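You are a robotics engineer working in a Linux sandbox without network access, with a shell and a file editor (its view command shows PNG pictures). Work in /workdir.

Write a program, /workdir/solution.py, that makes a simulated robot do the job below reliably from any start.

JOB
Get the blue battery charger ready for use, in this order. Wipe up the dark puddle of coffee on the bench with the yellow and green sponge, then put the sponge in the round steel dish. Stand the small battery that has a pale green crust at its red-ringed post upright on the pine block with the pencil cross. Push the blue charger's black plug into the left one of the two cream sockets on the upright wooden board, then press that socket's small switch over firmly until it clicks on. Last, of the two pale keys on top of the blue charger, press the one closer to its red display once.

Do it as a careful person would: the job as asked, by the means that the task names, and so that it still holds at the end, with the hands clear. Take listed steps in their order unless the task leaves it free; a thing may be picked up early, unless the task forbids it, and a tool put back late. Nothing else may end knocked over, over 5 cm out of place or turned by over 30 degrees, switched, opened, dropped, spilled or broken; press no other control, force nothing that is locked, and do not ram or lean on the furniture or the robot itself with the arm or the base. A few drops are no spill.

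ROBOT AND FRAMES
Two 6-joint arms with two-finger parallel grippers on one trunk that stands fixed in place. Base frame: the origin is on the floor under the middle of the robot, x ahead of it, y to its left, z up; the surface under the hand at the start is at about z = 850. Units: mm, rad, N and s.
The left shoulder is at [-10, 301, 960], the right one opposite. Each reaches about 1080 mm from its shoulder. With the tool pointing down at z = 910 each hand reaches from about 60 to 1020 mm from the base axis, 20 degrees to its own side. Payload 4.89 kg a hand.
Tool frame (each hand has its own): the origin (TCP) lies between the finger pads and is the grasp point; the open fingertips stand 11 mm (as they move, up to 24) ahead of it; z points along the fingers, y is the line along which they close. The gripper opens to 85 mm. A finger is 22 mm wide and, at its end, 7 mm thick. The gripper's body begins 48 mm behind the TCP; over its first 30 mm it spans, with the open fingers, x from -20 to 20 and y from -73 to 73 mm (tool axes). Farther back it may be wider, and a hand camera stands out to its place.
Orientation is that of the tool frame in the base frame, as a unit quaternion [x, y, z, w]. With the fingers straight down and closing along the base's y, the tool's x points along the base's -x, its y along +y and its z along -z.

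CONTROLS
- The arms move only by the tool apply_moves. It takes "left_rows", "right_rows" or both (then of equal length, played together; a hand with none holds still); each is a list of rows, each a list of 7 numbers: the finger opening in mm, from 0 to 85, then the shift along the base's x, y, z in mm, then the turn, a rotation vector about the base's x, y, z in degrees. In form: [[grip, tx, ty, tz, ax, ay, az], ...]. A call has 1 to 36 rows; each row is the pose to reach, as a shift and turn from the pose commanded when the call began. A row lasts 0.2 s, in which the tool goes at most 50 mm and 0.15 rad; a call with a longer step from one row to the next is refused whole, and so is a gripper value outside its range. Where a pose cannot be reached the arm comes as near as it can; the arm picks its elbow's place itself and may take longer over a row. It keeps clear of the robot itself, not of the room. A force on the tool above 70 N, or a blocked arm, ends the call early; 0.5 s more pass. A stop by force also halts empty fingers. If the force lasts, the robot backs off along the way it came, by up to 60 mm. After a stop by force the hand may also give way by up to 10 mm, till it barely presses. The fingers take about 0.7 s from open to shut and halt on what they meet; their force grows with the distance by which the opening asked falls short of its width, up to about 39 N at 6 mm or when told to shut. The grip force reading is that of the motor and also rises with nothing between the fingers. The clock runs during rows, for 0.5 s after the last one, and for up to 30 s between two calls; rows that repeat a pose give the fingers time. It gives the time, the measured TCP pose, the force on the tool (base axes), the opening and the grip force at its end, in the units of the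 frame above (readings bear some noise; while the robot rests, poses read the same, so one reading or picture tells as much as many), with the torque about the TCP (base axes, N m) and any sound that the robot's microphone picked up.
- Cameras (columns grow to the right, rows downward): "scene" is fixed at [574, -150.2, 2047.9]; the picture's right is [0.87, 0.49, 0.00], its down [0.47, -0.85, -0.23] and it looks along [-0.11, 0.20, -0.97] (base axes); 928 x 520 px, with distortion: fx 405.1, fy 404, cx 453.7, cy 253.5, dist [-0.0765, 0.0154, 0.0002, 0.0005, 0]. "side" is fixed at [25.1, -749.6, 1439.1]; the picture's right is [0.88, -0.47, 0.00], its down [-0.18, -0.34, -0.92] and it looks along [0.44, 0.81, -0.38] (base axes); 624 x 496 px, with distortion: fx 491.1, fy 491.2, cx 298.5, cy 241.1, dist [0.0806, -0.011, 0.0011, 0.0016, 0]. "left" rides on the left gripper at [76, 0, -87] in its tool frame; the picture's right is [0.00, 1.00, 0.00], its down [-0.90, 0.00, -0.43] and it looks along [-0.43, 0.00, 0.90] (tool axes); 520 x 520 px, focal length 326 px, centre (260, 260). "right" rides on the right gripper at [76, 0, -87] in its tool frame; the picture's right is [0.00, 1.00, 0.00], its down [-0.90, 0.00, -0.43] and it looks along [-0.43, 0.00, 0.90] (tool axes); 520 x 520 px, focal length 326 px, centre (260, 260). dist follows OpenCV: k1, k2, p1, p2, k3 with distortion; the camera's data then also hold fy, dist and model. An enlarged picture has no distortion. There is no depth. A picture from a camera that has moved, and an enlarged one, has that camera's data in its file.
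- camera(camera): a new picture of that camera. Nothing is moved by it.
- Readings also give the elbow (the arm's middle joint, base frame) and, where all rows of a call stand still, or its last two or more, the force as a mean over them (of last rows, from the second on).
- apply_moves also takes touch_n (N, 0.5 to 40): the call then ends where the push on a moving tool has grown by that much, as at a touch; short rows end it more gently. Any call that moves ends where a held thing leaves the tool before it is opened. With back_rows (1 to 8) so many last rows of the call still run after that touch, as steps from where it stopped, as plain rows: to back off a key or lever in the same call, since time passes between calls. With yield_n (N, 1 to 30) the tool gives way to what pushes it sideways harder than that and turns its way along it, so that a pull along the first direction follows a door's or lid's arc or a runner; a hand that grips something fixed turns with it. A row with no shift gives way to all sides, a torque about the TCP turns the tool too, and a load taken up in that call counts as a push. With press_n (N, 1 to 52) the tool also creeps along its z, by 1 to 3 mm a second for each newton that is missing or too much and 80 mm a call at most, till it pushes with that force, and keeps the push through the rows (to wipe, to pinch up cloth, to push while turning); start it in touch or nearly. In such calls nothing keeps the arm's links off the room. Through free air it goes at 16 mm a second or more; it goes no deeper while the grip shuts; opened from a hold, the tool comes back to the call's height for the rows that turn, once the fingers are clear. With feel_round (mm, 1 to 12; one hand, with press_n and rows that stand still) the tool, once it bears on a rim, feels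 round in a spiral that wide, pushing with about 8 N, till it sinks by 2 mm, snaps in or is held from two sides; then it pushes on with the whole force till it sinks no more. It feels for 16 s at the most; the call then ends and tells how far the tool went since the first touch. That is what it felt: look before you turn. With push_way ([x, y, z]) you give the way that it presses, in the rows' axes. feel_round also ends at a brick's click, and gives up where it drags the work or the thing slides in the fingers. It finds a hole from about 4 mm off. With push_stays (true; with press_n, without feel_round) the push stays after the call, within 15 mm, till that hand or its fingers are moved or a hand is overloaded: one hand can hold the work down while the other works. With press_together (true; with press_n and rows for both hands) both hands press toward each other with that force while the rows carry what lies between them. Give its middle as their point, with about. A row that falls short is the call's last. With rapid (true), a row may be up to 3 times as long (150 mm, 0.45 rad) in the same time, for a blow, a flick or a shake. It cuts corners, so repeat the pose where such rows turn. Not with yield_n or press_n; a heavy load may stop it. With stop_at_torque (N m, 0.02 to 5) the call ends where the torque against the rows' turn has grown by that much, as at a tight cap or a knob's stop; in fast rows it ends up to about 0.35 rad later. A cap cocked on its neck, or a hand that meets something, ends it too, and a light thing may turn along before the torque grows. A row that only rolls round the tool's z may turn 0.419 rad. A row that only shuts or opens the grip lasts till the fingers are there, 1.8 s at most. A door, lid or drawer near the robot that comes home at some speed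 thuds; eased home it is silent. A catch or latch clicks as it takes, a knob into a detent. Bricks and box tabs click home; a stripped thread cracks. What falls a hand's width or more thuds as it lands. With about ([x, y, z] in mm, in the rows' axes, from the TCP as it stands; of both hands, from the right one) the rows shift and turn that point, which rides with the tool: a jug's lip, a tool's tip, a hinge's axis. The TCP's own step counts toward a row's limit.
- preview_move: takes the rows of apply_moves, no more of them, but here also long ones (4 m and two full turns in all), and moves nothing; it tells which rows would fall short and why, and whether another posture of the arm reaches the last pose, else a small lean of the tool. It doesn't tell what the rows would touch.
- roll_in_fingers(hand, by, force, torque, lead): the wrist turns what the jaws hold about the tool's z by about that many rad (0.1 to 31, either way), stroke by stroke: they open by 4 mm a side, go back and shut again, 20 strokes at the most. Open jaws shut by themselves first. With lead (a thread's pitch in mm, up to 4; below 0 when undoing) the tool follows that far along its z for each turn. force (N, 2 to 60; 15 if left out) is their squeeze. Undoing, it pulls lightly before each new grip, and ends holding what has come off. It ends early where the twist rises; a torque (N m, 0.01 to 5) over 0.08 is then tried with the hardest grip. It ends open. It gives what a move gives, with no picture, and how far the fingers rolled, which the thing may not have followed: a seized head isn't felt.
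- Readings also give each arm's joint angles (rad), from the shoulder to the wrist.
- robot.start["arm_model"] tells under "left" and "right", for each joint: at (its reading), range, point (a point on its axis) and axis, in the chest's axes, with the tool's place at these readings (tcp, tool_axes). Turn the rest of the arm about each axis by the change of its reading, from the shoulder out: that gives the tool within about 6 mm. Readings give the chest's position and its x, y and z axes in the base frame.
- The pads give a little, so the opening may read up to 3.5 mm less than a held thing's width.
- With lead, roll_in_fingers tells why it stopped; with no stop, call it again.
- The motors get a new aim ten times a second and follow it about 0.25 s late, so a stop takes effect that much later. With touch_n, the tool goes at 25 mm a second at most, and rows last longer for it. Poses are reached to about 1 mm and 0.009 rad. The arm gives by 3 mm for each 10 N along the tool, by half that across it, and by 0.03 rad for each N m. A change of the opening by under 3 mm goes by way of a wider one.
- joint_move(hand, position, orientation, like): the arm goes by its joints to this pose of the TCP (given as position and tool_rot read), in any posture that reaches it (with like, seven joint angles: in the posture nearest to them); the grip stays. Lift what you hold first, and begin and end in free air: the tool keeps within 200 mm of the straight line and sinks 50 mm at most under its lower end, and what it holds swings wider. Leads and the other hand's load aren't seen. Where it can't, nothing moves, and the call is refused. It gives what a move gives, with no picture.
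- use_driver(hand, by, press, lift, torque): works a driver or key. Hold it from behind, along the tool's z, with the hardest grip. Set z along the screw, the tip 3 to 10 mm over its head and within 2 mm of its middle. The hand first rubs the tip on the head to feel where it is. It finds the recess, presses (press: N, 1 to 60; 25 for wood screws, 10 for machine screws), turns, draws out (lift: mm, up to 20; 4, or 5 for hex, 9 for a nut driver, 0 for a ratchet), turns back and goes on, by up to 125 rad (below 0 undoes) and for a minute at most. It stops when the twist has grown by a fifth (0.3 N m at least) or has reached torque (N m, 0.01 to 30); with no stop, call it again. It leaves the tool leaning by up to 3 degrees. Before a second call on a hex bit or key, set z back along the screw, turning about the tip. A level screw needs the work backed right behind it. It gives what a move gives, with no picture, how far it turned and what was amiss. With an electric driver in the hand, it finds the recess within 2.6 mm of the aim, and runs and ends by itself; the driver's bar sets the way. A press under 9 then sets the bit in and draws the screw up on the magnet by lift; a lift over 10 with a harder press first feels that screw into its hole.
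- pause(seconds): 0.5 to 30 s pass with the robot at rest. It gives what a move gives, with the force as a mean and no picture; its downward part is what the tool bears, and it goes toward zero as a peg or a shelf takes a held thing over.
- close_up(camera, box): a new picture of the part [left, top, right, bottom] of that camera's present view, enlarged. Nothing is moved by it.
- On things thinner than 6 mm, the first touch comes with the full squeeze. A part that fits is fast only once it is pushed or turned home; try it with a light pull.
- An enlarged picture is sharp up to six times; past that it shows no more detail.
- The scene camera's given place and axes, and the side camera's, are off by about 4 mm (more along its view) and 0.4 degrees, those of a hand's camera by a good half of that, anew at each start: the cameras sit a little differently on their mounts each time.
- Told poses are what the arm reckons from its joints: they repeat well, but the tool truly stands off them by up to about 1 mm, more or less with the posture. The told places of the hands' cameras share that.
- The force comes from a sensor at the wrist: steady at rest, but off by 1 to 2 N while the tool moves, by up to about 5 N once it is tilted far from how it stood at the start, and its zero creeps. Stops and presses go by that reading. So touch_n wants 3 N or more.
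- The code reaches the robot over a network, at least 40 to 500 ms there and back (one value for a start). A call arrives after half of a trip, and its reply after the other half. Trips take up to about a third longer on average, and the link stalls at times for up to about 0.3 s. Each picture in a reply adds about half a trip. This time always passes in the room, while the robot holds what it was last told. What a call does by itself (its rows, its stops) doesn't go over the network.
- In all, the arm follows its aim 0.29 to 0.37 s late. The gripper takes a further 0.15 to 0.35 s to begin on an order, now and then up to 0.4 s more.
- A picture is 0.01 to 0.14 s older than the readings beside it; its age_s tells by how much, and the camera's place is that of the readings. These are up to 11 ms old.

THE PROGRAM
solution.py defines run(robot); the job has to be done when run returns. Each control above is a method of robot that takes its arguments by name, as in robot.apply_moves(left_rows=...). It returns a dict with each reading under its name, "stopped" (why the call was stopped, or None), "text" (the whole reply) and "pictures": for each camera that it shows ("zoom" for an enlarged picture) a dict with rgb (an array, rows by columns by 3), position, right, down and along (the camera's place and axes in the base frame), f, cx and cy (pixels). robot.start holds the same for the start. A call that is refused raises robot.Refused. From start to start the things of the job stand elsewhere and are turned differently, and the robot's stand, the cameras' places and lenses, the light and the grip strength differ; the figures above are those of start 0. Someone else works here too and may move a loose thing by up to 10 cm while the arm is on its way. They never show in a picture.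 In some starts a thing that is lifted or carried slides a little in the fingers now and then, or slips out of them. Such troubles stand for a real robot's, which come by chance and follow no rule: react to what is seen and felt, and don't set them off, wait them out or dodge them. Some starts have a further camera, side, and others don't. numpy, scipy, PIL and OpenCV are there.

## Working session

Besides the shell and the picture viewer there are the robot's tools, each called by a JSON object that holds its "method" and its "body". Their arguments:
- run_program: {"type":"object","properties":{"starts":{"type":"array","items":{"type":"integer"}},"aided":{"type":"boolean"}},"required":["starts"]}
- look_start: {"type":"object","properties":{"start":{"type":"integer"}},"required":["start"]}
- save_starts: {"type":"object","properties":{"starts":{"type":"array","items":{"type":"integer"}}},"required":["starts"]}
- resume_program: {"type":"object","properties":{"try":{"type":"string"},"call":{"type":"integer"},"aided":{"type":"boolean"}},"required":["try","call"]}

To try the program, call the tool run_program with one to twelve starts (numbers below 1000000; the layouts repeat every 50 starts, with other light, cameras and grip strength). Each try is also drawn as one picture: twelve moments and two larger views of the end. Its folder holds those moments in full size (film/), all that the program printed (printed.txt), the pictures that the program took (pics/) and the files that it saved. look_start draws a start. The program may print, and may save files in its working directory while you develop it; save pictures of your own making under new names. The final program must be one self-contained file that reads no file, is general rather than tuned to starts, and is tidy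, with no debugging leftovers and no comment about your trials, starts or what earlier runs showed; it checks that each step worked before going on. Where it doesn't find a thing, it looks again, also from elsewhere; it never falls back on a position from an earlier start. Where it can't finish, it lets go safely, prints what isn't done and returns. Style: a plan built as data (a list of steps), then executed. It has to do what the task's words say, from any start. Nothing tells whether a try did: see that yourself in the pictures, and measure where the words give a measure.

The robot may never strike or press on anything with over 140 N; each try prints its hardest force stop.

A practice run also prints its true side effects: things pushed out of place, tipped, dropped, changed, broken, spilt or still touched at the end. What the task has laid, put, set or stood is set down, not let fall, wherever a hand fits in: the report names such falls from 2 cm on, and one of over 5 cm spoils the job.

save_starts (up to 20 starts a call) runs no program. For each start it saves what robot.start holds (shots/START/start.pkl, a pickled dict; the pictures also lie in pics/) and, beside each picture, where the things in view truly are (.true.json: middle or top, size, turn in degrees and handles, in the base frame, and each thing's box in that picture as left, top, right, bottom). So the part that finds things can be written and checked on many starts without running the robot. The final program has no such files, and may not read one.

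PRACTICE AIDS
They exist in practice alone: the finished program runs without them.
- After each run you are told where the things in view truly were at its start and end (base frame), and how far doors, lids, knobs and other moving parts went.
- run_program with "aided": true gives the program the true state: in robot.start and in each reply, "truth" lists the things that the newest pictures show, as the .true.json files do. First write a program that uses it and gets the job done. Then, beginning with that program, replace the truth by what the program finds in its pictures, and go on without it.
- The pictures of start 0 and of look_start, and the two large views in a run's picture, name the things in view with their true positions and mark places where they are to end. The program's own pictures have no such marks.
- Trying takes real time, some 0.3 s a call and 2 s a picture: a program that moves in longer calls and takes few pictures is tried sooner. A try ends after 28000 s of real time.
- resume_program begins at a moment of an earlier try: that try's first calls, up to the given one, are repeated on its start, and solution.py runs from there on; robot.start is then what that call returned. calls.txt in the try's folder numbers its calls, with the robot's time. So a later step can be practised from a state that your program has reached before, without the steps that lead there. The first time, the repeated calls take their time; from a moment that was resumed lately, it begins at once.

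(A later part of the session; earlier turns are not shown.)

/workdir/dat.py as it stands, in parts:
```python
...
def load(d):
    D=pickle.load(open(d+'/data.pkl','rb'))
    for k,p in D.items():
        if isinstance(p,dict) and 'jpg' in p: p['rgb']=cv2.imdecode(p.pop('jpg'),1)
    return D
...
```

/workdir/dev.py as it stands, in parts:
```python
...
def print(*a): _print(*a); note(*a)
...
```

```bash
cd /workdir && cat src/h_steps.py src/c_find.py
```

```text
# ---------------------------------------------------------------- the steps of the job

SPONGE_GRIP, SPONGE_DEPTH, BATTERY_DEPTH = 44.0, 1.0, 22.0
SPONGE_BALLS, BATTERY_BALLS = box_balls(Pose(), SPONGE_SIZE, 15.0), box_balls(Pose(), BATTERY_SIZE, 16.0)
CARRY = 49.0            # how high the underside of a carried thing rides above the bench


def rectangle_gap(points, frame, size):
    local = np.abs(frame.inv()(points)[:, :2]) - size[:2] / 2
    return float((np.linalg.norm(np.maximum(local, 0), axis=1) + np.minimum(local.max(1), 0)).min())


class Chores(Bench):
    """The coffee, the sponge and the battery."""

    block_doubted = None

    def look_round(self):
        for hand in HANDS:
            if not self.calibrate(hand, self.rig.robot.start["pictures"][hand]):
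                self.park(hand)
                self.calibrate(hand, self.rig.call("camera", camera=hand)["pictures"][hand])
        self.search(list(FINDERS))
        for _, point in find_plugs(self.look("right"), (self.known["sockets"].p + [-150, 220, 0], (140, 220)))[:1]:
            self.known["plug"] = Pose(point - 9 * UP, DOWN)

    def take_sponge(self):
        if "left" in self.held:
            return
        if not self.reach_round("left", "sponge", SPONGE_DEPTH, SPONGE_SIZE[1], (0, 12, -12, 24, -24)):
            raise Trouble("there is no room for the fingers round the sponge")
        self.close_on("left", "sponge", SPONGE_GRIP, (30, 64), SPONGE_BALLS)
        self.rise("left", CARRY)
        self.measure_held_sponge()

    def measure_held_sponge(self):
        self.check_hold("left")
        inside = self.held["left"][1]
        slide = sponge_slide(picture(self.rig, "left"), self.rig.pose("left") @ inside)
        if slide is not None and abs(slide) > 7:
            inside = inside @ Pose([slide, 0, 0])
            self.sits("left", inside, SPONGE_BALLS)
            if np.linalg.norm(inside.p) > 32:
                self.put_back()
                raise Trouble("the sponge is held too near its end")

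    def sponge_at(self, point, yaw, above):
        return flat_pose([point[0], point[1], BENCH + SPONGE_SIZE[2] + above], yaw)

    def plan_wipe(self, wet, leads, bits):
        """Places of the sponge's middle, from a landing spot free of leads over all the wet and back; and its yaw."""
        options = []
        for way in range(0, 360, 30):
            frame = flat_pose([0, 0, BENCH], way)
            local = frame.inv()(wet)
            (near, right), (far, left) = local[:, :2].min(0), local[:, :2].max(0)
            spare = max(0.0, left - right + 24 - SPONGE_SIZE[0])
            lanes = (left + right) / 2 + np.linspace(-spare / 2, spare / 2, 1 + math.ceil(spare / 50))
            for order in (lanes, lanes[::-1]):
                for back in (0, 20, 40, 60, 85):
                    first = near - 5 - back
                    stops = [(x, lane) for lane in order for x in (first, far - 16, near - 5)]
                    stops += [(x, lane) for lane in order[::-1] for x in (near - 5, far + 8, near - 5)][1:] + stops[:1]
                    path = frame(np.c_[stops, np.zeros(len(stops))])
                    spots = [flat_pose(point + SPONGE_SIZE[2] * UP, way + 90) for point in path]
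                    room = min(min(self.room.things_gap(box_balls(spot, SPONGE_SIZE + [0, 14, 0], 15.0), ("plug",)),
                                   rectangle_gap(bits, spot, SPONGE_SIZE)) for spot in spots)
                    free = min(rectangle_gap(leads, spot, SPONGE_SIZE) for spot in (spots[0], spots[-1]))
                    merit = 3 * min(room, 12) + 3 * min(free, 22) - 0.1 * back - 0.03 * abs(wrap(way + 90, 180))
                    options.append((merit, path, way + 90))
        return max(options, key=lambda option: option[0])[1:]

    def wipe(self, wet, leads, bits):
        path, yaw = self.plan_wipe(wet, leads, bits)
        above = self.carrying("left", self.sponge_at(path[0], yaw, CARRY))
        self.make_way("left", above)
        self.room.travel("left", above, margin=2.0, mm=30)
        self.rig.move("left", above.shifted((14 - CARRY) * UP), mm=15)
        self.rig.feel("left", above.shifted((-CARRY - 8) * UP), 4.0, mm=3.0)
        self.check_hold("left")
        begin = self.rig.pose("left")
        poses = self.rig.steps("left", [begin.shifted(point - path[0]) for point in path], 13, 5)
        for first in range(0, len(poses), 34):
            level = self.rig.pose("left").p[2] - begin.p[2]
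            part = [pose.shifted(level * UP) for pose in poses[first:first + 34]]
            stopped = self.rig.play("left", part + part[-1:], press_n=6.0)
            if stopped or self.rig.pose("left").p[2] < BENCH + 24:
                break
        self.rise("left", CARRY + 2)
        self.check_hold("left")

    def still_wet(self):
        """Looks over the wiped part of the bench: the points that are still wet, and the leads seen there."""
        middle, wet, leads = (self.wet.min(0) + self.wet.max(0)) / 2, [np.zeros((0, 3))], []
        for offset in (-48, 48):
            self.room.travel_to_any("left", hovering(middle + [62 + offset, 0, 0], 165))
            view = self.look("left")
            chart = Chart(view, Pose(middle), 170, 1.0)
            was = np.zeros(chart.seen.shape, np.uint8)
            cv2.fillConvexPoly(was, cv2.convexHull(chart.pixel(self.wet).astype(np.int32)), 1)
            black = sum(blobs(chart, blackness(chart.rgb, chart.wood), 2.5, (150, 1e6)), np.zeros_like(was))
            from_puddle, from_leads = (ndimage.distance_transform_edt(mask == 0) for mask in (was, black))
            marks = (wetness(chart) & (from_puddle < 4)) | (beads(chart) & (from_puddle < 55) & (from_leads > 15))
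            for spot in blobs(chart, marks & (np.abs(chart.points[..., 0] - middle[0] - offset) < 55), 2.5, (20, 1e6)):
                if self.room.things_gap(np.array([[*chart.points[spot].mean(0)[:2], BENCH + 15, 0]])) > 18:
                    wet.append(chart.points[spot])
            leads.append(stray_things(view, middle, 190)[0])
        return np.vstack(wet), np.vstack(leads)

    def wipe_up_coffee(self):
        if self.wet is None:
            (_, puddle, self.wet), view = self.locate("left", "puddle", height=260)
            self.strays, self.to_wipe = stray_things(view, puddle.p, 190), self.wet
        self.take_sponge()
        for drops in (30, 60, 120, 200):
            self.wipe(self.to_wipe, *self.strays)
            wet, self.strays[0] = self.still_wet()
            if len(wet) < drops:
                return
            self.to_wipe = wet
        raise Trouble("coffee is left on the bench")

    def stow_sponge(self):
        if "left" not in self.held:
            self.locate("left", "dish")
            self.take_sponge()
        else:
            self.measure_held_sponge()
        for _ in range(4):
            dish = self.known["dish"]
            here = self.rig.pose("left") @ self.held["left"][1]
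            above = self.carrying("left", self.sponge_at(dish.p, heading(here.R[:, 0]), DISH_FLOOR + CARRY - 1))
            self.room.travel("left", above, ignore=("dish",), margin=2.0, mm=30)
            rim = fit_rim(self.look("left"), dish.p)
            if rim and rim[0] > 0.6 and apart(rim[1], dish)[0] < 9:
                break
            self.locate("left", "dish", height=170)
            if apart(self.known["dish"], dish)[0] < 6:
                self.room.travel("left", above, ignore=("dish",), margin=2.0, mm=30)
                break
        else:
            raise Trouble("the dish does not stay in its place")
        self.rig.feel("left", above.shifted((-CARRY - 6) * UP), 3.5, mm=3.0)
        self.check_hold("left")
        self.release("left", SPONGE_SIZE[1] + 13)
        self.rise("left", 150)
        self.rig.set_grip("left", OPEN)
        view = self.look("left")
        dish = fit_rim(view, dish.p) or find_dish(view, (dish.p, 150))
        if dish:
            self.known["dish"] = dish[1]
        sponge = find_sponge(view, (self.known["dish"].p, 150), BENCH + DISH_FLOOR)
        if sponge is None or apart(sponge[1], self.known["dish"])[0] > 20:
            raise Trouble("the sponge does not lie in the dish")
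        self.known["sponge"] = sponge[1]

    def drag_battery_clear(self):
        """Takes the battery by whatever part the hand can reach, and slides it away from what stands near."""
        if not self.reach_round("right", "battery", BATTERY_DEPTH, BATTERY_SIZE[1], range(-60, 61, 15)):
            raise Trouble("there is no room for the hand at the battery")
        self.close_on("right", "battery", 0, (58, 70), BATTERY_BALLS)
        here, balls = self.rig.pose("right"), np.vstack([HAND_BALLS, self.load["right"][1]])
        away = max((here.shifted(45 * turn("z", way)[:, 0]) for way in range(0, 360, 20)),
                   key=lambda pose: self.room.things_gap(placed(pose, balls)))
        self.rig.move("right", away, mm=8)
        self.release("right", OPEN)
        self.rig.move("right", away.backed(110), mm=20)

    def take_battery(self):
        """Lifts the battery by its middle; the torque on the wrist tells whether it hangs evenly."""
        if not self.reach_round("right", "battery", BATTERY_DEPTH, BATTERY_SIZE[1], (0, 6, -6)):
            self.drag_battery_clear()
            raise Trouble("the battery had to be moved clear first")
        empty = self.rig.wrench("right")
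        self.close_on("right", "battery", 0, (58, 70), BATTERY_BALLS)
        self.rise("right", 20, pace=7.0)
        self.check_hold("right")
        load, inside = self.rig.wrench("right") - empty, self.held["right"][1]
        lever = self.rig.pose("right").R @ inside(-BATTERY_SIZE[2] / 2 * UP)
        off_centre = np.linalg.norm((load[3:] - np.cross(lever, load[:3]))[:2]) / max(-load[2], 8.0)
        if off_centre > 16 or load[2] > -10:
            self.set_down("right")
            raise Trouble("the battery does not hang well in the fingers")
        top = self.rig.pose("right") @ inside
        self.rise("right", BENCH + CARRY - 3 + BATTERY_SIZE[2] - top.p[2], pace=10.0)

    def watch(self, hand, point, azimuths, slants, distance):
        """Brings a camera to a free place from which it sees the point."""
        poses = [camera_pose(point, azimuth, slant, distance + further)
                 for further in (0, 70) for slant in slants for azimuth in azimuths]
        self.room.travel_to_any(hand, poses, least=25.0)

    def carry_battery(self, above):
        """Carries the battery to a pose over the block, first lifting it beside the block by what it has slid down."""
        inside, pace = self.held["right"][1], {"ignore": ("block", "plug"), "margin": 4.0, "mm": 18, "degrees": 5}
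        self.make_way("right", above)
        way = map(self.rig.arms["right"].between(self.rig.pose("right"), above), np.linspace(0, 1, 25)[1:])
        beside = [pose for pose in way if self.room.gap("right", pose, pace["ignore"]) > 4
                  and rectangle_gap((pose @ inside)(BATTERY_BALLS[:, :3]), self.known["block"], BLOCK_SIZE) > 34]
        if beside:
            self.room.travel("right", beside[-1], **pace)
        sag = battery_sag(picture(self.rig, "right"), self.rig.pose("right") @ inside)
        self.check_hold("right")
        if sag > 3:
            self.sits("right", inside.backed(sag), BATTERY_BALLS)
            self.rise("right", sag, pace=10.0)
            above = above.shifted(sag * UP)
        self.room.travel("right", above, **pace)

    def stand_battery(self):
        if "right" not in self.held:
            self.park("left")
            self.locate("right", "block")
            self.take_battery()
        self.check_hold("right")
        block, spare = self.known["block"], CARRY - 3 - BLOCK_SIZE[2]
        above = self.carrying("right", block.shifted((BATTERY_SIZE[2] + spare) * UP))
        self.carry_battery(above)
        hovering_at = self.rig.pose("right")
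        side = -90 + wrap(heading(block.R[:, 1]) + 90, 180)
        self.watch("left", block.p, [side + d for d in (0, 25, -25, 50, -50, 75, -75)], (42, 34), 340)
        seen, share = snap_box(self.look("left"), block, BLOCK_SIZE, 0, True)
        self.check_hold("right")
        settled = self.block_doubted is not None and max(apart(self.block_doubted, block)) < 5
        in_place = settled or (share > 0.8 and apart(seen, block)[0] < 8 and apart(seen, block)[1] < 5)
        if not (in_place and self.rig.feel("right", above.shifted((-spare - 9) * UP), 12.0, mm=2.0)):
            self.block_doubted = block
            self.rig.move("right", hovering_at, mm=10)
            self.put_back()
            raise Trouble("the block is no longer where it was")
        self.rig.play("right", [self.rig.pose("right").shifted(-k * UP) for k in (1, 2, 3, 4, 4)])
        self.check_hold("right")
        self.release("right", OPEN)
        self.rig.move("right", self.rig.pose("right").backed(90), mm=20)
        self.park("left")
        (_, battery), _ = self.locate("right", "battery", height=190)
        distance, angle = apart(battery, block)
        if battery.p[2] < block.p[2] + BATTERY_SIZE[2] - 1 or distance > 16 or angle > 12:
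            raise Trouble("the battery does not stand well on the block")


# ---------------------------------------------------------------- finding things on the bench

BENCH = 850.0
BENCH_AREA = (vec(450, 60, BENCH), (280, 700))      # middle and half sizes of the part within reach
SPONGE_SIZE, BLOCK_SIZE, BATTERY_SIZE = vec(90, 60, 31), vec(200, 90, 35), vec(151, 65, 94)
DISH_RADIUS, DISH_HEIGHT, DISH_FLOOR = 74.0, 42.0, 14.0
CRUST_OFFSET = 22.5         # from the battery's middle


def ramp(values, low, high):
    return np.clip((values - low) / (high - low), 0, 1)


def flat_pose(point, yaw):
    return Pose(point, turn("z", yaw))


def chart_at(view, height, area):
    middle, half = area
    return Chart(view, Pose([middle[0], middle[1], height]), half, 2.5 if np.max(half) > 250 else 1.6)


def shape_scores(chart, likeness, depth, band):
    """How well a shape fits at each place: alike within, unlike around. depth: mm inside its outline, as a kernel."""
    score, shown = 0, 1
    for part, wanted in (((depth > 1) & (depth < 2 * band), likeness), ((depth < -2) & (depth > -band), 1 - likeness)):
        kernel = part.astype(np.float32) / part.sum()
        seen, hits = (cv2.filter2D(image.astype(np.float32), -1, kernel, borderType=cv2.BORDER_CONSTANT)
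                      for image in (chart.seen, wanted * chart.seen))
        score, shown = score + hits / np.maximum(seen, 0.05), np.minimum(shown, seen)
    return (score - 1) * ramp(shown, 0.05, 0.4) * (0.9 + 0.1 * shown)


def kernel_grid(chart, radius):
    span = np.arange(-int(radius / chart.mm), int(radius / chart.mm) + 1) * chart.mm
    return np.meshgrid(span, span, indexing="ij")


def best_rectangle(chart, likeness, size, band, allowed=True, yaws=range(0, 180, 4)):
    """The pose and score of the rectangle that best covers what is alike."""
    x, y = kernel_grid(chart, np.hypot(*size[:2]) / 2 + band)
    best = (-1.0, None)
    for yaw in yaws:
        c, s = turn("z", yaw)[:2, 0]
        depth = np.minimum(size[0] / 2 - np.abs(c * x + s * y), size[1] / 2 - np.abs(c * y - s * x))
        scores = shape_scores(chart, likeness, depth, band) * allowed
        at = np.unravel_index(scores.argmax(), scores.shape)
        if scores[at] > best[0]:
            best = (float(scores[at]), flat_pose(chart.points[at], yaw))
    return best


def snap_box(view, top, size, sign, silhouette):
    """Refines the pose of a box's top face on its edges; with silhouette, a side in view counts by its foot."""
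    eye, segments = top.inv()(view.at), []
    for axis in (0, 1):
        for side in (-1, 1):
            out, along = side * np.eye(3)[axis], np.eye(3)[1 - axis]
            middle = out * size[axis] / 2
            if silhouette and (eye - middle) @ out > 0:
                middle = middle - UP * size[2]
            half = along * (size[1 - axis] / 2 - 9)
            segments.append((middle - half, middle + half, out, sign))
    points, ways, signs = edge_points(segments, 3.0)

    def outline(values):
        pose = flat_pose([values[0], values[1], top.p[2]], values[2])
        return pose(points), ways @ pose.R.T, signs
    reach = max(4.0, 6 * view.scale(top.p))
    values, share = snap(view, outline, [*top.p[:2], heading(top.R[:, 0])], (reach, 0.6 * reach, 3, 2), [8, 8, 8])
    return flat_pose([values[0], values[1], top.p[2]], values[2]), share


def blobs(chart, mask, thinnest, sizes):
    """The patches of a mask, without its thin parts, whose areas (square mm) lie within the sizes."""
    labels, count = ndimage.label(cv2.morphologyEx((mask & chart.seen).astype(np.uint8), cv2.MORPH_OPEN,
                                                   disc(thinnest / 2 / chart.mm)))
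    areas = np.bincount(labels.ravel(), minlength=count + 1) * chart.mm ** 2
    return [labels == label for label in range(1, count + 1) if sizes[0] < areas[label] < sizes[1]]


def greenness(chart):
    return ramp(chart.tint[..., 1] / (chart.tint[..., 0] + 0.02), 1.7, 2.1) * (chart.rgb[..., 1] > 1.1 * chart.rgb[..., 2])


def find_sponge(view, area, floor=BENCH):
    """Like the other finders: (score, pose of the top face), or None."""
    chart = chart_at(view, floor + SPONGE_SIZE[2], area)
    red, green, blue = np.moveaxis(chart.tint + 0.02, -1, 0)
    yellowness = ramp(green / red, 1.25, 1.4) * ramp(green / blue, 0.95, 1.15) * ramp(green, 1.2, 1.6)
    for likeness in (greenness(chart), yellowness):
        score, top = best_rectangle(chart, likeness, SPONGE_SIZE, band=10.0)
        if score > 0.62:
            return score, snap_box(view, top, SPONGE_SIZE - [1, 1, 0], 0, False)[0]
    return None


def sponge_slide(view, top):
    """How far along its length a held sponge sits from a pose, judged by its end under the camera; None if unseen."""
    toward = np.sign(top.inv()(view.at)[0])
    chart = Chart(view, top, (110, 70), 1.0)
    strip = slice(58, 83)
    green = (greenness(chart)[:, strip].mean(1) > 0.5)[::int(toward)]
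    seen = chart.seen[:, strip].all(1)[::int(toward)]
    ends = np.flatnonzero(green[:-1] & seen[1:] & ~green[1:] & ndimage.binary_opening(green, np.ones(12))[:-1])
    return toward * (ends[-1] - 110 + 0.5 - SPONGE_SIZE[0] / 2) if len(ends) else None


def find_block(view, area):
    chart = chart_at(view, BENCH + BLOCK_SIZE[2], area)
    red, green, blue = np.moveaxis(chart.tint + 0.02, -1, 0)
    around = cv2.blur(np.clip(green, 0.5, 1.4) * chart.seen, (121, 121)) / (cv2.blur(chart.seen * 1.0, (121, 121)) + 1e-3)
    likeness = (ramp(green / (0.6 * around + 0.4), 1.05, 1.45) * ramp(green / red, 1.02, 1.12)
                * ramp(blue / red, 2.3, 1.9) * ramp(green / red, 1.7, 1.5))
    score, top = best_rectangle(chart, likeness, BLOCK_SIZE, band=16.0)
    if score < 0.4:
        return None
    top, share = snap_box(view, top, BLOCK_SIZE, 0, True)
    return (score, top) if share > 0.55 else None


def find_battery(view, area, floor=BENCH):
    """The black battery whose pale green crust lies between its middle and a red ring."""
    chart = chart_at(view, floor + BATTERY_SIZE[2], area)
    red, green, blue = np.moveaxis(chart.tint + 0.02, -1, 0)
    black, reds = blackness(chart.rgb, chart.wood), (red > 1.7 * green) & (red > 0.7)
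    greenish = (chart.rgb[..., 1] > chart.rgb[..., 2] * 1.06) & (green > 1.45 * red)
    found = []
    for brightness in (1.15, 1.7, 2.3):
        for crust in blobs(chart, (green > brightness) & (green > 1.3 * red) & (blue > 1.6 * red), 8, (500, 1500)):
            away = ndimage.distance_transform_edt(~crust) * chart.mm
            collar = reds & (away < 15)
            if min((greenish & crust).sum() / 120, collar.sum() / 25) * chart.mm ** 2 < 1:
                continue
            if black[(away > 3) & (away < 11)].mean() < 0.3:
                continue
            spot = chart.points[crust].mean(0)
            way = unit(spot - chart.points[collar].mean(0))
            likeness = fill_glints(black | (away < 5) | (reds & (away < 30)), 900 / chart.mm ** 2)
            allowed = np.linalg.norm(chart.points - spot - CRUST_OFFSET * way, axis=-1) < 15
            score, top = best_rectangle(chart, likeness * 1.0, BATTERY_SIZE, 10.0, allowed, heading(way) + np.arange(-32, 33, 4))
            found.append((score, top @ Pose([top.inv()(spot)[0] + CRUST_OFFSET, 0, 0])))
    score, top = max(found, key=lambda pair: pair[0], default=(0.0, None))
    return (score, snap_box(view, top, BATTERY_SIZE, 1, True)[0]) if score > 0.4 else None


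def battery_sag(view, top):
    """How far below a pose the top of a held battery shows, judged by its long edges under the camera."""
    toward, sags = np.sign(top.inv()(view.at)[0]), np.arange(-3.0, 32.0)
    edges = np.array([(toward * x, side, 0) for x in range(22, 66, 2) for side in (-1, 1)], float)
    tones = log_tones(view).mean(2)
    inner, outer = (sample(tones, view.project(top(edges * [1, BATTERY_SIZE[1] / 2 + out, 0] - sags[:, None, None] * UP)))
                    for out in (-1.2, 1.2))
    return float(sags[np.minimum(outer - inner, 0.4).sum(1).argmax()])


def fit_rim(view, near):
    """The dish's rim, by its edge alone, within a finger's width of a point: (share seen, pose), or None."""
    out = np.c_[ring(1.0, 120), np.zeros(120)]
    ways = np.array([out, np.cross(UP, out)])
    tones, span = log_tones(view), np.arange(-16, 17, 1.5)
    places = near + np.stack(np.meshgrid(span, span, [0]), -1).reshape(-1, 1, 3)
    inner, outer = (sample(tones, view.project(places + radius * out)) for radius in (DISH_RADIUS - 1, DISH_RADIUS + 3))
    contrast = np.minimum(np.abs(inner - outer).mean(-1), 0.4) * view.sees(places + DISH_RADIUS * out)
    rough = places[contrast.sum(1).argmax(), 0]
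    reach = max(4.0, 2.5 * view.scale(rough))
    values, share = snap(view, lambda v: (vec(*v, rough[2]) + DISH_RADIUS * out, ways, np.zeros(120)),
                         rough[:2], (reach, 0.7 * reach), [5, 5], max(1.2, 0.9 * view.scale(rough)))
    return (share, Pose([*values, rough[2]])) if share > 0.45 else None


def find_dish(view, area):
    chart = chart_at(view, BENCH + DISH_HEIGHT, area)
    red, green, blue = np.moveaxis(chart.tint + 0.02, -1, 0)
    steel = np.maximum(ramp(blue / red, 1.2, 1.65) * ramp(blue, 0.7, 1.1), greenness(chart))
    x, y = kernel_grid(chart, DISH_RADIUS + 24)
    scores = shape_scores(chart, steel, DISH_RADIUS - np.hypot(x, y), 24.0)
    at = np.unravel_index(scores.argmax(), scores.shape)
    rim = fit_rim(view, chart.points[at]) if scores[at] > 0.4 else None
    return rim and (float(scores[at]), rim[1])


def wetness(chart):
    """Where the bench shows the deep red-brown of coffee."""
    red, green, blue = np.moveaxis(cv2.GaussianBlur(chart.tint.astype(np.float32), (0, 0), 1.0 / chart.mm) + 0.02, -1, 0)
    return (blue < 0.6 * red) & (green < 0.84 * red) & (green > 0.42 * red) & (green < 0.8) & (red > 0.3) & chart.seen


def beads(chart):
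    """Where small drops of coffee show: much darker and redder than the bench just around them."""
    rgb = cv2.GaussianBlur(chart.rgb, (0, 0), 0.7 / chart.mm)
    around = cv2.medianBlur(rgb.astype(np.uint8), 2 * int(16 / chart.mm) + 1)
    red, green, blue = np.moveaxis((rgb + 2) / (around + 2.0), -1, 0)
    on_wood = (np.abs(np.log(around[..., 1] / chart.wood[1] + 0.01)) < 0.6) & (around[..., 0] > 1.2 * around[..., 1])
    return (green < 0.66) & (blue < 0.76 * red) & (green < 0.92 * red) & (red > 0.35) & on_wood & chart.seen


def find_puddle(view, area):
    """(score, pose at its middle, its points), or None."""
    chart = chart_at(view, BENCH, area)
    wet = wetness(chart).astype(np.uint8)
    cores = cv2.morphologyEx(wet, cv2.MORPH_OPEN, disc(7 / chart.mm))
    labels, count = ndimage.label(cv2.morphologyEx(cores, cv2.MORPH_CLOSE, disc(10 / chart.mm)))
    best = None
    for label in range(1, count + 1):
        blob = labels == label
        away = ndimage.distance_transform_edt(~blob) * chart.mm
        size = blob.sum() * chart.mm ** 2
        around = (away > 4) & (away < 14) & chart.seen
        if not 1200 < size < 20000 or not around.any():
            continue
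        blue = chart.tint[..., 2]
        score = (1 - np.median(blue[blob]) / np.median(blue[around])) * min(1.0, size / 3500)
        if score > 0.25 and (best is None or score > best[0]):
            points = chart.points[blob | ((away < 8) & (wet > 0))]
            best = (float(score), Pose((points.min(0) + points.max(0)) / 2), points)
    return best


def find_plugs(view, area, height=BENCH + 26):
    """Places of round black things of the plug's size that lie free, as (score, point), the likeliest first."""
    chart = chart_at(view, height, area)
    black = fill_glints(blackness(chart.rgb, chart.wood), 200 / chart.mm ** 2)
    x, y = kernel_grid(chart, 38)
    radius = np.hypot(x, y)
    scores = shape_scores(chart, black * 1.0, np.where(radius < 20, 17 - radius, np.minimum(0, 22 - radius)), 11.0)
    peaks = (scores == ndimage.maximum_filter(scores, int(40 / chart.mm))) & (scores > 0.45) & chart.seen
    return sorted(zip(scores[peaks].tolist(), chart.points[peaks]), key=lambda found: -found[0])


def stray_things(view, point, half):
    """Points of the leads, and of small pale things, that lie round a point on the bench."""
    chart = Chart(view, Pose([*point[:2], BENCH + 10]), half, 1.5)
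    red, green, _ = np.moveaxis(chart.tint + 0.02, -1, 0)
    leads = blobs(chart, blackness(chart.rgb, chart.wood), 2, (90, 1e6))
    bits = blobs(chart, (green > 1.6) & (red > 1.3), 15, (250, 1200))
    return [np.vstack([chart.points[blob][::5] for blob in found] + [np.full((1, 3), 9e3)]) for found in (leads, bits)]
```

```bash
cd /workdir && cat src/d_plug.py; cat t20.py; echo -----; cat t21.py; echo ----; cat lib.py; echo ----; cat dev.py; ls runs | tail -40; ls shots | wc -l
```

```text
# ---------------------------------------------------------------- the plug's shape and pose
# Plug frame: origin in the middle of its face, z along the pins, x toward the sleeve of the lead.

PLUG_MIDDLE = vec(0, 0, -12.7)
PIN_LENGTH = 16.7
PINS = ((9.1, 0.0, 0.0), (-3.9, 6.8, 30.0), (-3.9, -6.8, -30.0))     # x, y, turn


def plug_parts(profile=((0, 17.3), (1.5, 18.1), (6, 18.25), (11, 18.2), (19.5, 16.8), (22, 15.6), (23.3, 13.5), (25.2, 7.0)),
               sleeve=((16, 6.85), (32, 5.1))):
    """The plug as convex parts: body, sleeve and three pins."""
    body = np.vstack([np.c_[ring(radius), np.full(48, -depth)] for depth, radius in profile])
    cone = np.vstack([np.c_[np.full(24, x), ring(radius, 24)] for x, radius in sleeve]) + PLUG_MIDDLE
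    blade = corners((-3.15, -0.78, 0), (3.15, 0.78, PIN_LENGTH))
    return [body, cone] + [Pose((x, y, 0), turn("z", angle))(blade) for x, y, angle in PINS]


PLUG_PARTS = plug_parts()
LEAD_START = np.vstack([np.c_[np.full(12, x), ring(radius, 12)] for x, radius in ((30, 4.0), (44, 5.0))]) + PLUG_MIDDLE


def finger_parts(tool, opening):
    """Both fingers as convex parts in the base frame."""
    reach = tip_reach(opening)
    return [tool(corners((-11.5, side * (opening / 2 - 0.3), -60), (11.5, side * (opening / 2 + 14), reach + 0.5)))
            for side in (-1, 1)]


def inside_hull(pixels, hull, margin):
    edge = np.roll(hull, -1, 0) - hull
    outward = np.stack([edge[:, 1], -edge[:, 0]], 1) / np.maximum(np.linalg.norm(edge, axis=1), 1e-6)[:, None]
    return (pixels @ outward.T - (hull * outward).sum(1)).max(1) < margin


def plug_outline(view, plug, blockers, with_pins):
    """Points of the plug's visible outline (plug frame), their outward normals in the picture, and their part."""
    scale = view.scale(plug.p)
    hulls, orders = [], []
    for solid in [plug(part) for part in PLUG_PARTS + [LEAD_START]] + blockers:
        pixels = view.project(solid)
        orders.append(cv2.convexHull(pixels.astype(np.float32), returnPoints=False)[:, 0])
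        hulls.append(pixels[orders[-1]])
    points, normals, labels = [], [], []
    for index in range(len(PLUG_PARTS) if with_pins else 2):
        hull, solid = hulls[index], PLUG_PARTS[index][orders[index]]
        edge = np.roll(hull, -1, 0) - hull
        length = np.maximum(np.linalg.norm(edge, axis=1), 1e-6)
        begin = np.r_[0, np.cumsum(length)]
        along = np.arange(0.3 * scale, begin[-1], scale * (1.4 if index == 0 else 1.0))
        k = np.searchsorted(begin, along, side="right") - 1
        share = ((along - begin[k]) / length[k])[:, None]
        pixels = hull[k] + share * edge[k]
        keep = sample(view.clear, pixels, cv2.INTER_NEAREST) > 0
        for other, cover in enumerate(hulls):
            if other != index:
                keep &= ~inside_hull(pixels, cover, 0.5 * scale)
        points.append((solid[k] + share * (np.roll(solid, -1, 0)[k] - solid[k]))[keep])
        normals.append((np.stack([edge[k, 1], -edge[k, 0]], 1) / length[k, None])[keep])
        labels.append(np.full(keep.sum(), index))
    return np.vstack(points), np.vstack(normals), np.concatenate(labels)


class PlugFit:
    """Fits the plug's outline to several views.

    Each view has offsets of its own (mm): two by which it is off, within its slack, and one by which its edges spread."""

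    def __init__(self, views, blockers=(), slack=None):
        self.views, self.blockers = views, list(blockers)
        self.tones = [log_tones(view) for view in views]
        self.slack = slack or [1.5] * len(views)

    def measure(self, index, plug, offset, reach, with_pins):
        view = self.views[index]
        seen = plug.shifted(offset[:2] @ view.axes[:2])
        points, normals, labels = plug_outline(view, seen, self.blockers, with_pins)
        scale = view.scale(plug.p)
        if len(points) == 0:
            return np.zeros((0, 3)), np.zeros((0, 3)), np.zeros(0), np.zeros(0), labels
        gaps, clarity = edge_offsets(self.tones[index], view.project(seen(points)), normals, max(reach * scale, 3.0),
                                     (labels < 2).astype(float))
        rays = seen(points) - view.at
        depth = rays @ view.axes[2]
        across = normals @ view.axes[:2]
        across = across - view.axes[2] * ((across * rays).sum(1) / depth)[:, None]
        gaps = gaps * depth / view.f[0] - offset[2] * (labels < 2)
        return points @ plug.R.T, across, gaps, np.clip((clarity - 0.03) / 0.12, 0, 1), labels

    def refine(self, plug, reaches, offsets=None):
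        count = len(self.views)
        offsets = np.zeros((count, 3)) if offsets is None else offsets.copy()
        for reach in reaches:
            rows, gaps, weights = [], [], []
            for index, view in enumerate(self.views):
                arms, across, gap, weight, labels = self.measure(index, plug, offsets[index], reach, reach < 1.3)
                row = np.zeros((len(gap), 6 + 3 * count))
                row[:, :6] = np.c_[across, np.cross(arms, across)]
                row[:, 6 + 3 * index:9 + 3 * index] = np.c_[across @ view.axes[:2].T, labels < 2]
                rows.append(row), gaps.append(gap), weights.append(weight * np.where(labels < 2, 1, 0.6))
            rows, gaps, weights = np.vstack(rows), np.concatenate(gaps), np.concatenate(weights)
            noise = max(0.2 * reach, 0.12)
            stiffness = np.r_[[1 / 8.0 ** 2] * 3, [1 / 0.15 ** 2] * 3, np.ravel([(slack, slack, 0.2) for slack in self.slack]) ** -2.0]
            pull = np.r_[np.zeros(6), -offsets.ravel()] * stiffness
            step = np.zeros(rows.shape[1])
            for width in (3.0, 1.5, 1.0, 1.0):
                w = 0.25 * weights / (1 + ((gaps - rows @ step) / (width * noise)) ** 2) / noise ** 2
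                step = np.linalg.solve((rows.T * w) @ rows + np.diag(stiffness), (rows.T * w) @ gaps + pull)
            plug, offsets = plug.nudged(step), offsets + step[6:].reshape(count, 3)
        return plug, offsets

    def match(self, plug, offsets):
        """The share of the outline that lies on edges: of the body, the sleeve and the pins."""
        hits, labels = [], []
        for index in range(len(self.views)):
            _, _, gaps, weights, label = self.measure(index, plug, offsets[index], 1.2, True)
            hits.append(weights * np.exp(-0.5 * (gaps / 0.3) ** 2)), labels.append(np.minimum(label, 2))
        hits, labels = np.concatenate(hits), np.concatenate(labels)
        return np.array([(hits[labels == part].sum() + prior) / ((labels == part).sum() + 10)
                         for part, prior in enumerate((0, 3, 4))])

    def best(self, guesses, keep=4):
        """The best fitting pose from any of the guesses, and how well it matches (0 to 1)."""
        def rated(found):
            return [(float(self.match(*f) @ [0.65, 0.2, 0.15]), k, f) for k, f in enumerate(found)]
        rough = sorted(rated([self.refine(guess, (4.0, 3.0, 2.0, 1.5)) for guess in guesses]), reverse=True)
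        fine = rated([self.refine(f[0], (1.5, 1.5, 1.2, 1.0, 0.8, 0.8), f[1]) for _, _, f in rough[:keep]])
        score, _, (plug, self.offsets) = max(fine)
        return plug, score


def plug_shift(view, plug, blockers=()):
    """How far, across the line of sight, the plug shows from where it should be; None if it is not there."""
    fit = PlugFit([view], blockers, [3.0])
    seen, offsets = fit.refine(plug, (4.0, 3.0, 2.0, 1.5, 1.0))
    across = view.axes[:2]
    shift = (offsets[0, :2] + across @ (seen(PLUG_MIDDLE) - plug(PLUG_MIDDLE))) @ across
    return shift if fit.match(seen, offsets)[0] > 0.4 else None


def black_depth(view, point):
    """For each pixel, how deep (mm) it lies within something black."""
    scale = view.scale(point)
    rgb = cv2.GaussianBlur(view.rgb.astype(np.float32), (0, 0), 0.3 * scale)
    mask = cv2.morphologyEx(blackness(rgb, wood_colour(rgb)).astype(np.uint8), cv2.MORPH_CLOSE, disc(0.8 * scale))
    mask = fill_glints(mask > 0, 250 * scale ** 2) & (view.clear > 0)
    return cv2.distanceTransform(np.pad(mask, 1).astype(np.uint8), cv2.DIST_L2, 5)[1:-1, 1:-1] / scale


def plug_guesses(views, near):
    """Poses to begin the fit from: the body's middle as seen, the sleeve along what sticks out of it, in any roll."""
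    depths = [black_depth(view, near) for view in views]
    span = np.arange(-30, 31, 1.5)
    grid = near + np.stack(np.meshgrid(span, span, span), -1).reshape(-1, 3)
    middle = grid[sum(sample(depth, view.project(grid)) for view, depth in zip(views, depths)).argmax()]
    ways = np.array([turn("z", a) @ turn("y", e)[:, 0] for a in range(0, 360, 4) for e in range(-60, 46, 7)])
    reach = ways[:, None] * np.arange(21, 32, 2)[:, None]
    votes, guesses = 0, []
    for view, depth in zip(views, depths):
        sticks_out = np.linalg.norm(np.cross(reach, unit(middle - view.at)), axis=-1) > 21.5
        votes = votes + (sticks_out * (np.minimum(sample(depth, view.project(middle + reach)), 5.0) - 1.0)).sum(1)
    enough = 0.25 * votes.max()
    while len(guesses) < 54 and votes.max() >= enough > 0:
        way = ways[votes.argmax()]
        votes[ways @ way > 0.8] = 0
        side = unit(np.cross(-UP, way))
        upright = np.stack([way, side, np.cross(way, side)], 1)
        guesses += [Pose(middle, upright @ turn("x", roll)) @ Pose(-PLUG_MIDDLE) for roll in range(-180, 180, 20)]
    return guesses or [Pose(middle, DOWN) @ Pose(-PLUG_MIDDLE)]
from lib import *
import sys
D=load('runs/'+sys.argv[1]); J=job_at(sys.argv[1],'plug_in'); rough=J.known['sockets']; print(rough.p)
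k=ks(D,'picture < measure_socket'); print(k[:12])
for i in range(0,min(len(k),12),4):
    vs=[V(D[x]) for x in k[i:i+4]]
    slots=[find_slots(v,rough) for v in (vs[0],vs[2])]; pair=find_sockets(vs[3],(rough.p,130))
    print(slots,pair and (pair[0],pair[1].p), crossing([vs[0],vs[2]],slots) if all(s is not None for s in slots) else None)
tile([D[x]['rgb'] for x in k[:4]],4,330,labels=k[:4])
-----
from lib import *
import sys
D=load('runs/016_start69'); k=ks(D,'close_picture < measure_socket')
for x in k[:8]:
    v=V(D[x])
    for X in (630,645,664):
        s=Pose([X,-250,985.5],FACING); c=Chart(v,s,44,0.25); m=c.rgb[150:200,150:200].reshape(-1,3).mean(0)
        r=find_slots(v,s); print(x,X,'wood',c.wood,'mid',m.round(),'ratio %.2f'%((m/c.wood)[2]/(m/c.wood)[0]), None if r is None else r.round(1))
D2=D
for x in ks(D,'search'): 
    v=V(D[x]); f=find_sockets(v,BACK_AREA); print(x,D[x]['cam'],f and (round(f[0],2),f[1].p.round()))
    if x>125: break
----
import glob,time,pickle
exec(''.join(open(f).read() for f in sorted(glob.glob('/workdir/src/*.py'))))
from dat import load,tile,S
def V(p): return View(p,p['err'])
def ks(D,pat):
    import re
    return [k for k in D if isinstance(k,int) and re.search(pat,D[k]['who'])]
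def TR(p): return {t['name']:t for t in p['truth']}
def tool(p,h): return Pose(*p['tool'][h][:2])
def thaw(o):
    if isinstance(o,tuple) and len(o)==3 and isinstance(o[0],str) and o[0]=='POSE': return Pose(o[1],o[2])
    if isinstance(o,dict): return {k:thaw(v) for k,v in o.items()}
    if isinstance(o,(list,tuple)): return type(o)(thaw(v) for v in o)
    return o
class Rob: pass
def put(J,h,P,opening=85.):
    J.rig.now=dict(J.rig.now); J.rig.now[h+'_position']=P.p; J.rig.now[h+'_tool_rot']=Rotation.from_matrix(P.R).as_quat(); J.rig.now[h+'_opening']=opening
def job_at(run,tag,nth=0):
    SS=pickle.load(open(f'runs/{run}/states.pkl','rb')); c,(t,blob)=[(c,v) for c,v in SS.items() if v[0]==tag][nth]; st=pickle.loads(blob)
    r=Rob(); r.start=pickle.load(open('shots/0/start.pkl','rb')); J=Job(r)
    for h in HANDS: J.rig.arms[h].__dict__.update(st['arms'][h]); put(J,h,REST[h])
    d=thaw(st['job']); J.known.update(d.pop('known')); J.load.update(d.pop('load')); J.__dict__.update(d); J.rig.camera_error=st['err']
    return J
----


import pickle, time, sys, traceback, base64
CALLS=[0]; NPIC=[0]; REC={}; VERBOSE=True
_call=Rig.call
def call(self,name,**k):
    r=_call(self,name,**k); CALLS[0]+=1
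    who=' < '.join(f.name for f in traceback.extract_stack()[-2:1:-1] if f.name not in('call','play','attempt','run','<module>','_attempt','<listcomp>','g','move','travel'))[:70]
    if r.get('pictures'):
        cam=list(r['pictures'])[0]; p=dict(r['pictures'][cam]); p['jpg']=cv2.imencode('.png',p.pop('rgb'))[1]
        p['cam']=k['camera']; p['err']=self.camera_error.get(k['camera']); p['who']=who
        p['tool']={h:(self.pose(h).p,self.pose(h).R,self.opening(h)) for h in HANDS}; p['truth']=r.get('truth'); REC[CALLS[0]]=p
        LOG.write(f"{CALLS[0]} pic {k['camera']} {who}\n")
    else:
        h='left' if 'left_rows' in k else 'right'
        ex={a:b for a,b in r.items() if not a.startswith(('left','right','chest')) and a not in('t','text','stopped','truth','pictures') and b}
        opt={a:b for a,b in k.items() if not a.endswith('_rows') or a=='back_rows'}
        LOG.write(f"{CALLS[0]} t{r['t']} {h[0]} {r[h+'_position']} F{r[h+'_contact_force']} T{r[h+'_wrist_torque']} o{r[h+'_opening']}/{r[h+'_finger_force']} {opt or ''} {who} {'STOP '+r['stopped'][:110] if r['stopped'] else ''} {str(ex)[:300] if ex else ''}\n")
        if 'feel_round' in k or 'back_rows' in k or k.get('touch_n',0)>20: LOG.write('   TEXT '+' | '.join(l for l in r['text'].split('\n') if not l.startswith(('left','right','chest')))[:900]+'\n')
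    LOG.flush()
    return r
Rig.call=call
def note(*a): LOG.write('   # '+' '.join(str(np.round(x,2)) if isinstance(x,(float,np.ndarray,np.floating)) else str(x) for x in a)+'\n'); LOG.flush()
_best=PlugFit.best
def best(self,g,keep=4):
    p,s=_best(self,g,keep); note('fit',float(s),self.match(p,self.offsets),p.p,'z',p.R[:,2],'x',p.R[:,0],'vs first guess',p.angle_to(g[0]),p.p-g[0].p,'off',np.abs(self.offsets).max(1))
    REC['fit%d'%CALLS[0]]={'p':p.p,'R':p.R,'off':self.offsets,'blk':self.blockers,'at':[v.at for v in self.views]}
    return p,s
PlugFit.best=best
_print=print
def print(*a): _print(*a); note(*a)
_attempt=attempt
def freeze(o):
    if isinstance(o,Pose): return ('POSE',o.p,o.R)
    if isinstance(o,dict): return {k:freeze(v) for k,v in o.items()}
    if isinstance(o,(list,tuple)): return type(o)(freeze(v) for v in o)
    return o
def thaw(o):
    if isinstance(o,tuple) and len(o)==3 and isinstance(o[0],str) and o[0]=='POSE': return Pose(o[1],o[2])
    if isinstance(o,dict): return {k:thaw(v) for k,v in o.items()}
    if isinstance(o,(list,tuple)): return type(o)(thaw(v) for v in o)
    return o
STATES={}
def dump(job,tag):
    STATES[CALLS[0]]=(tag,pickle.dumps({'job':freeze({k:v for k,v in job.__dict__.items() if k not in('rig','room')}),'t':job.rig.now['t'],'grip':dict(job.rig.grip),'err':job.rig.camera_error,'arms':{h:a.__dict__ for h,a in job.rig.arms.items()}}))
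    pickle.dump(STATES,open('states.pkl','wb')); note('STATE',tag,'call',CALLS[0],'t',job.rig.now['t'])
for _n in('take_plug','hand_over','insert_plug'):
    def _w(f,n):
        def g(self,*a,**k): dump(self,n); return f(self,*a,**k)
        return g
    setattr(Job,_n,_w(getattr(Job,_n),_n))
def attempt(job,step):
    dump(job,step['do'])
    try: ok=_attempt(job,step)
    finally: pickle.dump(REC,open('data.pkl','wb'))
    if step['do']=='look_round': note({k:v.p.round().tolist() for k,v in job.known.items()},job.rig.camera_error)
    return ok
def _noted(f,n):
    def g(*a,**k):
        r=f(*a,**k); note(n,r.p if isinstance(r,Pose) else r); return r
    return g
battery_sag=_noted(battery_sag,'SAG'); plug_shift=_noted(plug_shift,'SHIFT'); sponge_slide=_noted(sponge_slide,'SLIDE')
Job.ease_pins_in=_noted(Job.ease_pins_in,'DEPTH'); Job.slots_by_plug=_noted(Job.slots_by_plug,'AIM')
RESUMES=None
_run=run
def run(robot):
    global LOG, Job
    LOG=open('log.txt','w')
    if RESUMES:
        RESUME=min(RESUMES,key=lambda r:abs(r[3]-robot.start['t']))
        st=pickle.loads(base64.b64decode(RESUME[1])); CALLS[0]=RESUME[2]
        def arm_init(self,start,hand): self.__dict__.update(st['arms'][hand])
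        Arm.__init__=arm_init
        init=Job.__init__
        def job_init(self,robot):
            init(self,robot); d=thaw(st['job']); self.known.update(d.pop('known')); self.load.update(d.pop('load')); self.__dict__.update(d)
            self.rig.grip=st['grip']; self.rig.camera_error=st['err']
        Job.__init__=job_init
        names=[s['do'] for s in PLAN]; del PLAN[:names.index(RESUME[0] if RESUME[0] in names else 'plug_in')]
    _run(robot)
013_start12
013_start15
013_start2
013_start5
014_start11
014_start13
014_start14
014_start16
014_start17
014_start19
014_start3
014_start51
014_start6
014_start62
014_start7
014_start8
015_start11
015_start19
015_start52
015_start53
015_start55
015_start59
015_start6
015_start60
015_start62
015_start63
015_start65
015_start68
016_start11
016_start13
016_start50
016_start54
016_start56
016_start57
016_start58
016_start61
016_start64
016_start66
016_start67
016_start69
20
```

```bash
cd /workdir && cat dat.py; cat pics.py; python3 t20.py 016_start69; python3 t21.py | tail -40; cat runs/016_start69/printed.txt | tail -30
```

```text
import pickle,glob,cv2,numpy as np
from PIL import Image
def load(d):
    D=pickle.load(open(d+'/data.pkl','rb'))
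    for k,p in D.items():
        if isinstance(p,dict) and 'jpg' in p: p['rgb']=cv2.imdecode(p.pop('jpg'),1)
    return D
def tile(ims,cols,size=None,out='v/a.png',labels=None):
    ims=[np.ascontiguousarray(m if m.ndim==3 else np.dstack([m]*3)).astype(np.uint8) for m in ims]
    if size: ims=[cv2.resize(m,(int(m.shape[1]*size/m.shape[0]),size),interpolation=cv2.INTER_AREA) for m in ims]
    h=max(m.shape[0] for m in ims);w=max(m.shape[1] for m in ims)
    W=np.zeros((h*((len(ims)+cols-1)//cols),w*cols,3),np.uint8)
    for i,m in enumerate(ims):
        m=m.copy()
        if labels: cv2.putText(m,str(labels[i]),(3,14),0,.5,(0,255,255),1)
        W[(i//cols)*h:(i//cols)*h+m.shape[0],(i%cols)*w:(i%cols)*w+m.shape[1]]=m
    Image.fromarray(W).save(out)
S=[0,2,3,5,8,9,10,12,15,18]
# usage: pics.py RUN cols size (call numbers | regex of who)
import sys,re
from dat import *
D=load('runs/'+sys.argv[1]); ks=[k for k in D if isinstance(k,int)]
sel=[]
for a in sys.argv[4:]: sel+=[int(a)] if a.isdigit() else [k for k in ks if re.search(a,D[k]['who'])]
tile([D[k]['rgb'] for k in sel],int(sys.argv[2]),int(sys.argv[3]),labels=[f"{k} {D[k]['cam']}" for k in sel]); print(sel)
[ 663.75 -242.5   985.5 ]
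[93, 94, 96, 97, 104, 105, 107, 108, 115, 116, 118, 119]
[None, None] (1.0284168720245361, array([ 676.25, -247.5 ,  985.5 ])) None
[None, None] (1.2000000476837158, array([ 643.75, -250.  ,  985.5 ])) None
[None, None] (1.1947916746139526, array([ 643.75      , -255.83333333,  985.5       ])) None
93 630 wood [94. 74. 53.] mid [110.  91.  68.] ratio 1.10 None
93 645 wood [97. 79. 58.] mid [94. 76. 56.] ratio 1.00 None
93 664 wood [104.  85.  63.] mid [84. 67. 47.] ratio 0.94 None
96 630 wood [94. 73. 38.] mid [158. 137. 107.] ratio 1.68 [ 630.  -250.5  985.8]
96 645 wood [104.  82.  54.] mid [158. 136. 107.] ratio 1.30 None
96 664 wood [133. 109.  82.] mid [164. 142. 113.] ratio 1.11 None
104 630 wood [97. 79. 57.] mid [97. 80. 58.] ratio 1.02 None
104 645 wood [102.  83.  61.] mid [108.  90.  67.] ratio 1.04 None
104 664 wood [111.  92.  69.] mid [128. 108.  82.] ratio 1.03 None
107 630 wood [107.  81.  50.] mid [156. 135. 105.] ratio 1.45 None
107 645 wood [120.  92.  66.] mid [157. 136. 106.] ratio 1.23 None
107 664 wood [143. 123.  93.] mid [163. 142. 112.] ratio 1.05 None
115 630 wood [119.  99.  73.] mid [159. 137. 107.] ratio 1.10 None
115 645 wood [138. 117.  88.] mid [160. 138. 108.] ratio 1.06 None
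115 664 wood [151. 130.  99.] mid [167. 145. 114.] ratio 1.04 None
118 630 wood [109.  87.  59.] mid [163. 141. 111.] ratio 1.25 None
118 645 wood [116.  95.  70.] mid [166. 144. 113.] ratio 1.13 None
118 664 wood [148. 125.  94.] mid [174. 151. 120.] ratio 1.09 None
129 630 wood [105.  82.  59.] mid [118.  98.  73.] ratio 1.11 None
129 645 wood [108.  88.  65.] mid [104.  85.  63.] ratio 1.01 None
129 664 wood [115.  96.  71.] mid [94. 75. 54.] ratio 0.94 None
132 630 wood [91. 71. 40.] mid [137. 118.  92.] ratio 1.52 [ 630.  -250.4  985.9]
132 645 wood [116.  79.  55.] mid [138. 119.  92.] ratio 1.41 None
132 664 wood [132. 112.  86.] mid [143. 124.  97.] ratio 1.04 None
2 left None
4 right None
5 scene (0.99, array([ 664., -242.,  986.]))
99 left None
101 right None
102 scene (0.99, array([ 663., -244.,  986.]))
110 left None
112 right None
113 scene (0.99, array([ 663., -243.,  986.]))
121 left None
123 right None
124 scene (0.99, array([ 662., -242.,  986.]))
135 left None
Trying to stand the battery on the block: the block is no longer where it was.
Trying to push the plug into the left socket: could not make out the socket's slots.
Trying to push the plug into the left socket: could not make out the socket's slots.
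Trying to push the plug into the left socket: could not make out the socket's slots.
Trying to push the plug into the left socket: could not make out the socket's slots.
Trying to push the plug into the left socket: could not make out the socket's slots.
Trying to push the plug into the left socket: could not make out the socket's slots.
Trying to push the plug into the left socket: could not make out the socket's slots.
Trying to push the plug into the left socket: could not make out the socket's slots.
Trying to push the plug into the left socket: could not make out the socket's slots.
Trying to push the plug into the left socket: could not make out the socket's slots.
Trying to push the plug into the left socket: could not make out the socket's slots.
Trying to push the plug into the left socket: could not make out the socket's slots.
Not done: push the plug into the left socket; switch the socket on; press the key nearer the display; take the hands clear.
```

```bash
cd /workdir && python3 pics.py 016_start69 4 300 93 94 96 97 2 4 104 107
```

```text
[93, 94, 96, 97, 2, 4, 104, 107]
```

View /workdir/v/a.png

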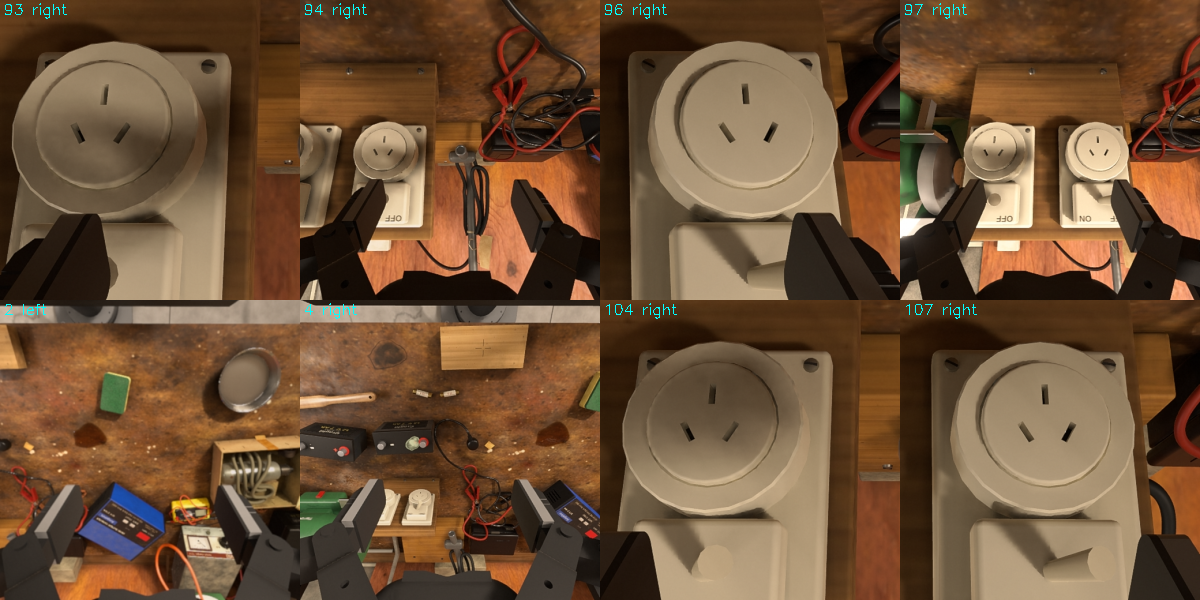

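```bash
cd /workdir && python3 - <<'E'
import json,glob,numpy as np
rows={}
for s in range(20):
    T={}
    for f in glob.glob(f'shots/{s}/pics/*.true.json'):
        j=json.load(open(f)); j=j if isinstance(j,list) else j.get('things',j)
        for t in j: T[t['name']]=t
    for n,t in T.items():
        p=t.get('middle') or t.get('top') or t.get('position')
        rows.setdefault(n,[]).append(p)
for n,v in rows.items():
    try:
        v=np.array(v,float); print(f'{n[:50]:50}',len(v),v.min(0).round(),v.max(0).round())
    except Exception as e: print(n,v[:1])
E
```

```text
sponge                                             20 nan nan
steel parts dish                                   20 nan nan
gate battery                                       20 nan nan
marked pine block                                  20 nan nan
blue charger plug                                  20 nan nan
inner bench outlet                                 20 nan nan
inner bench outlet switch                          20 nan nan
rate key                                           20 nan nan
outer bench outlet switch                          16 nan nan
cartridge fuse                                     13 nan nan
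blue charger mains cord                            5 nan nan
wood chip                                          7 nan nan
alarm battery                                      1 nan nan
start key                                          2 nan nan
```

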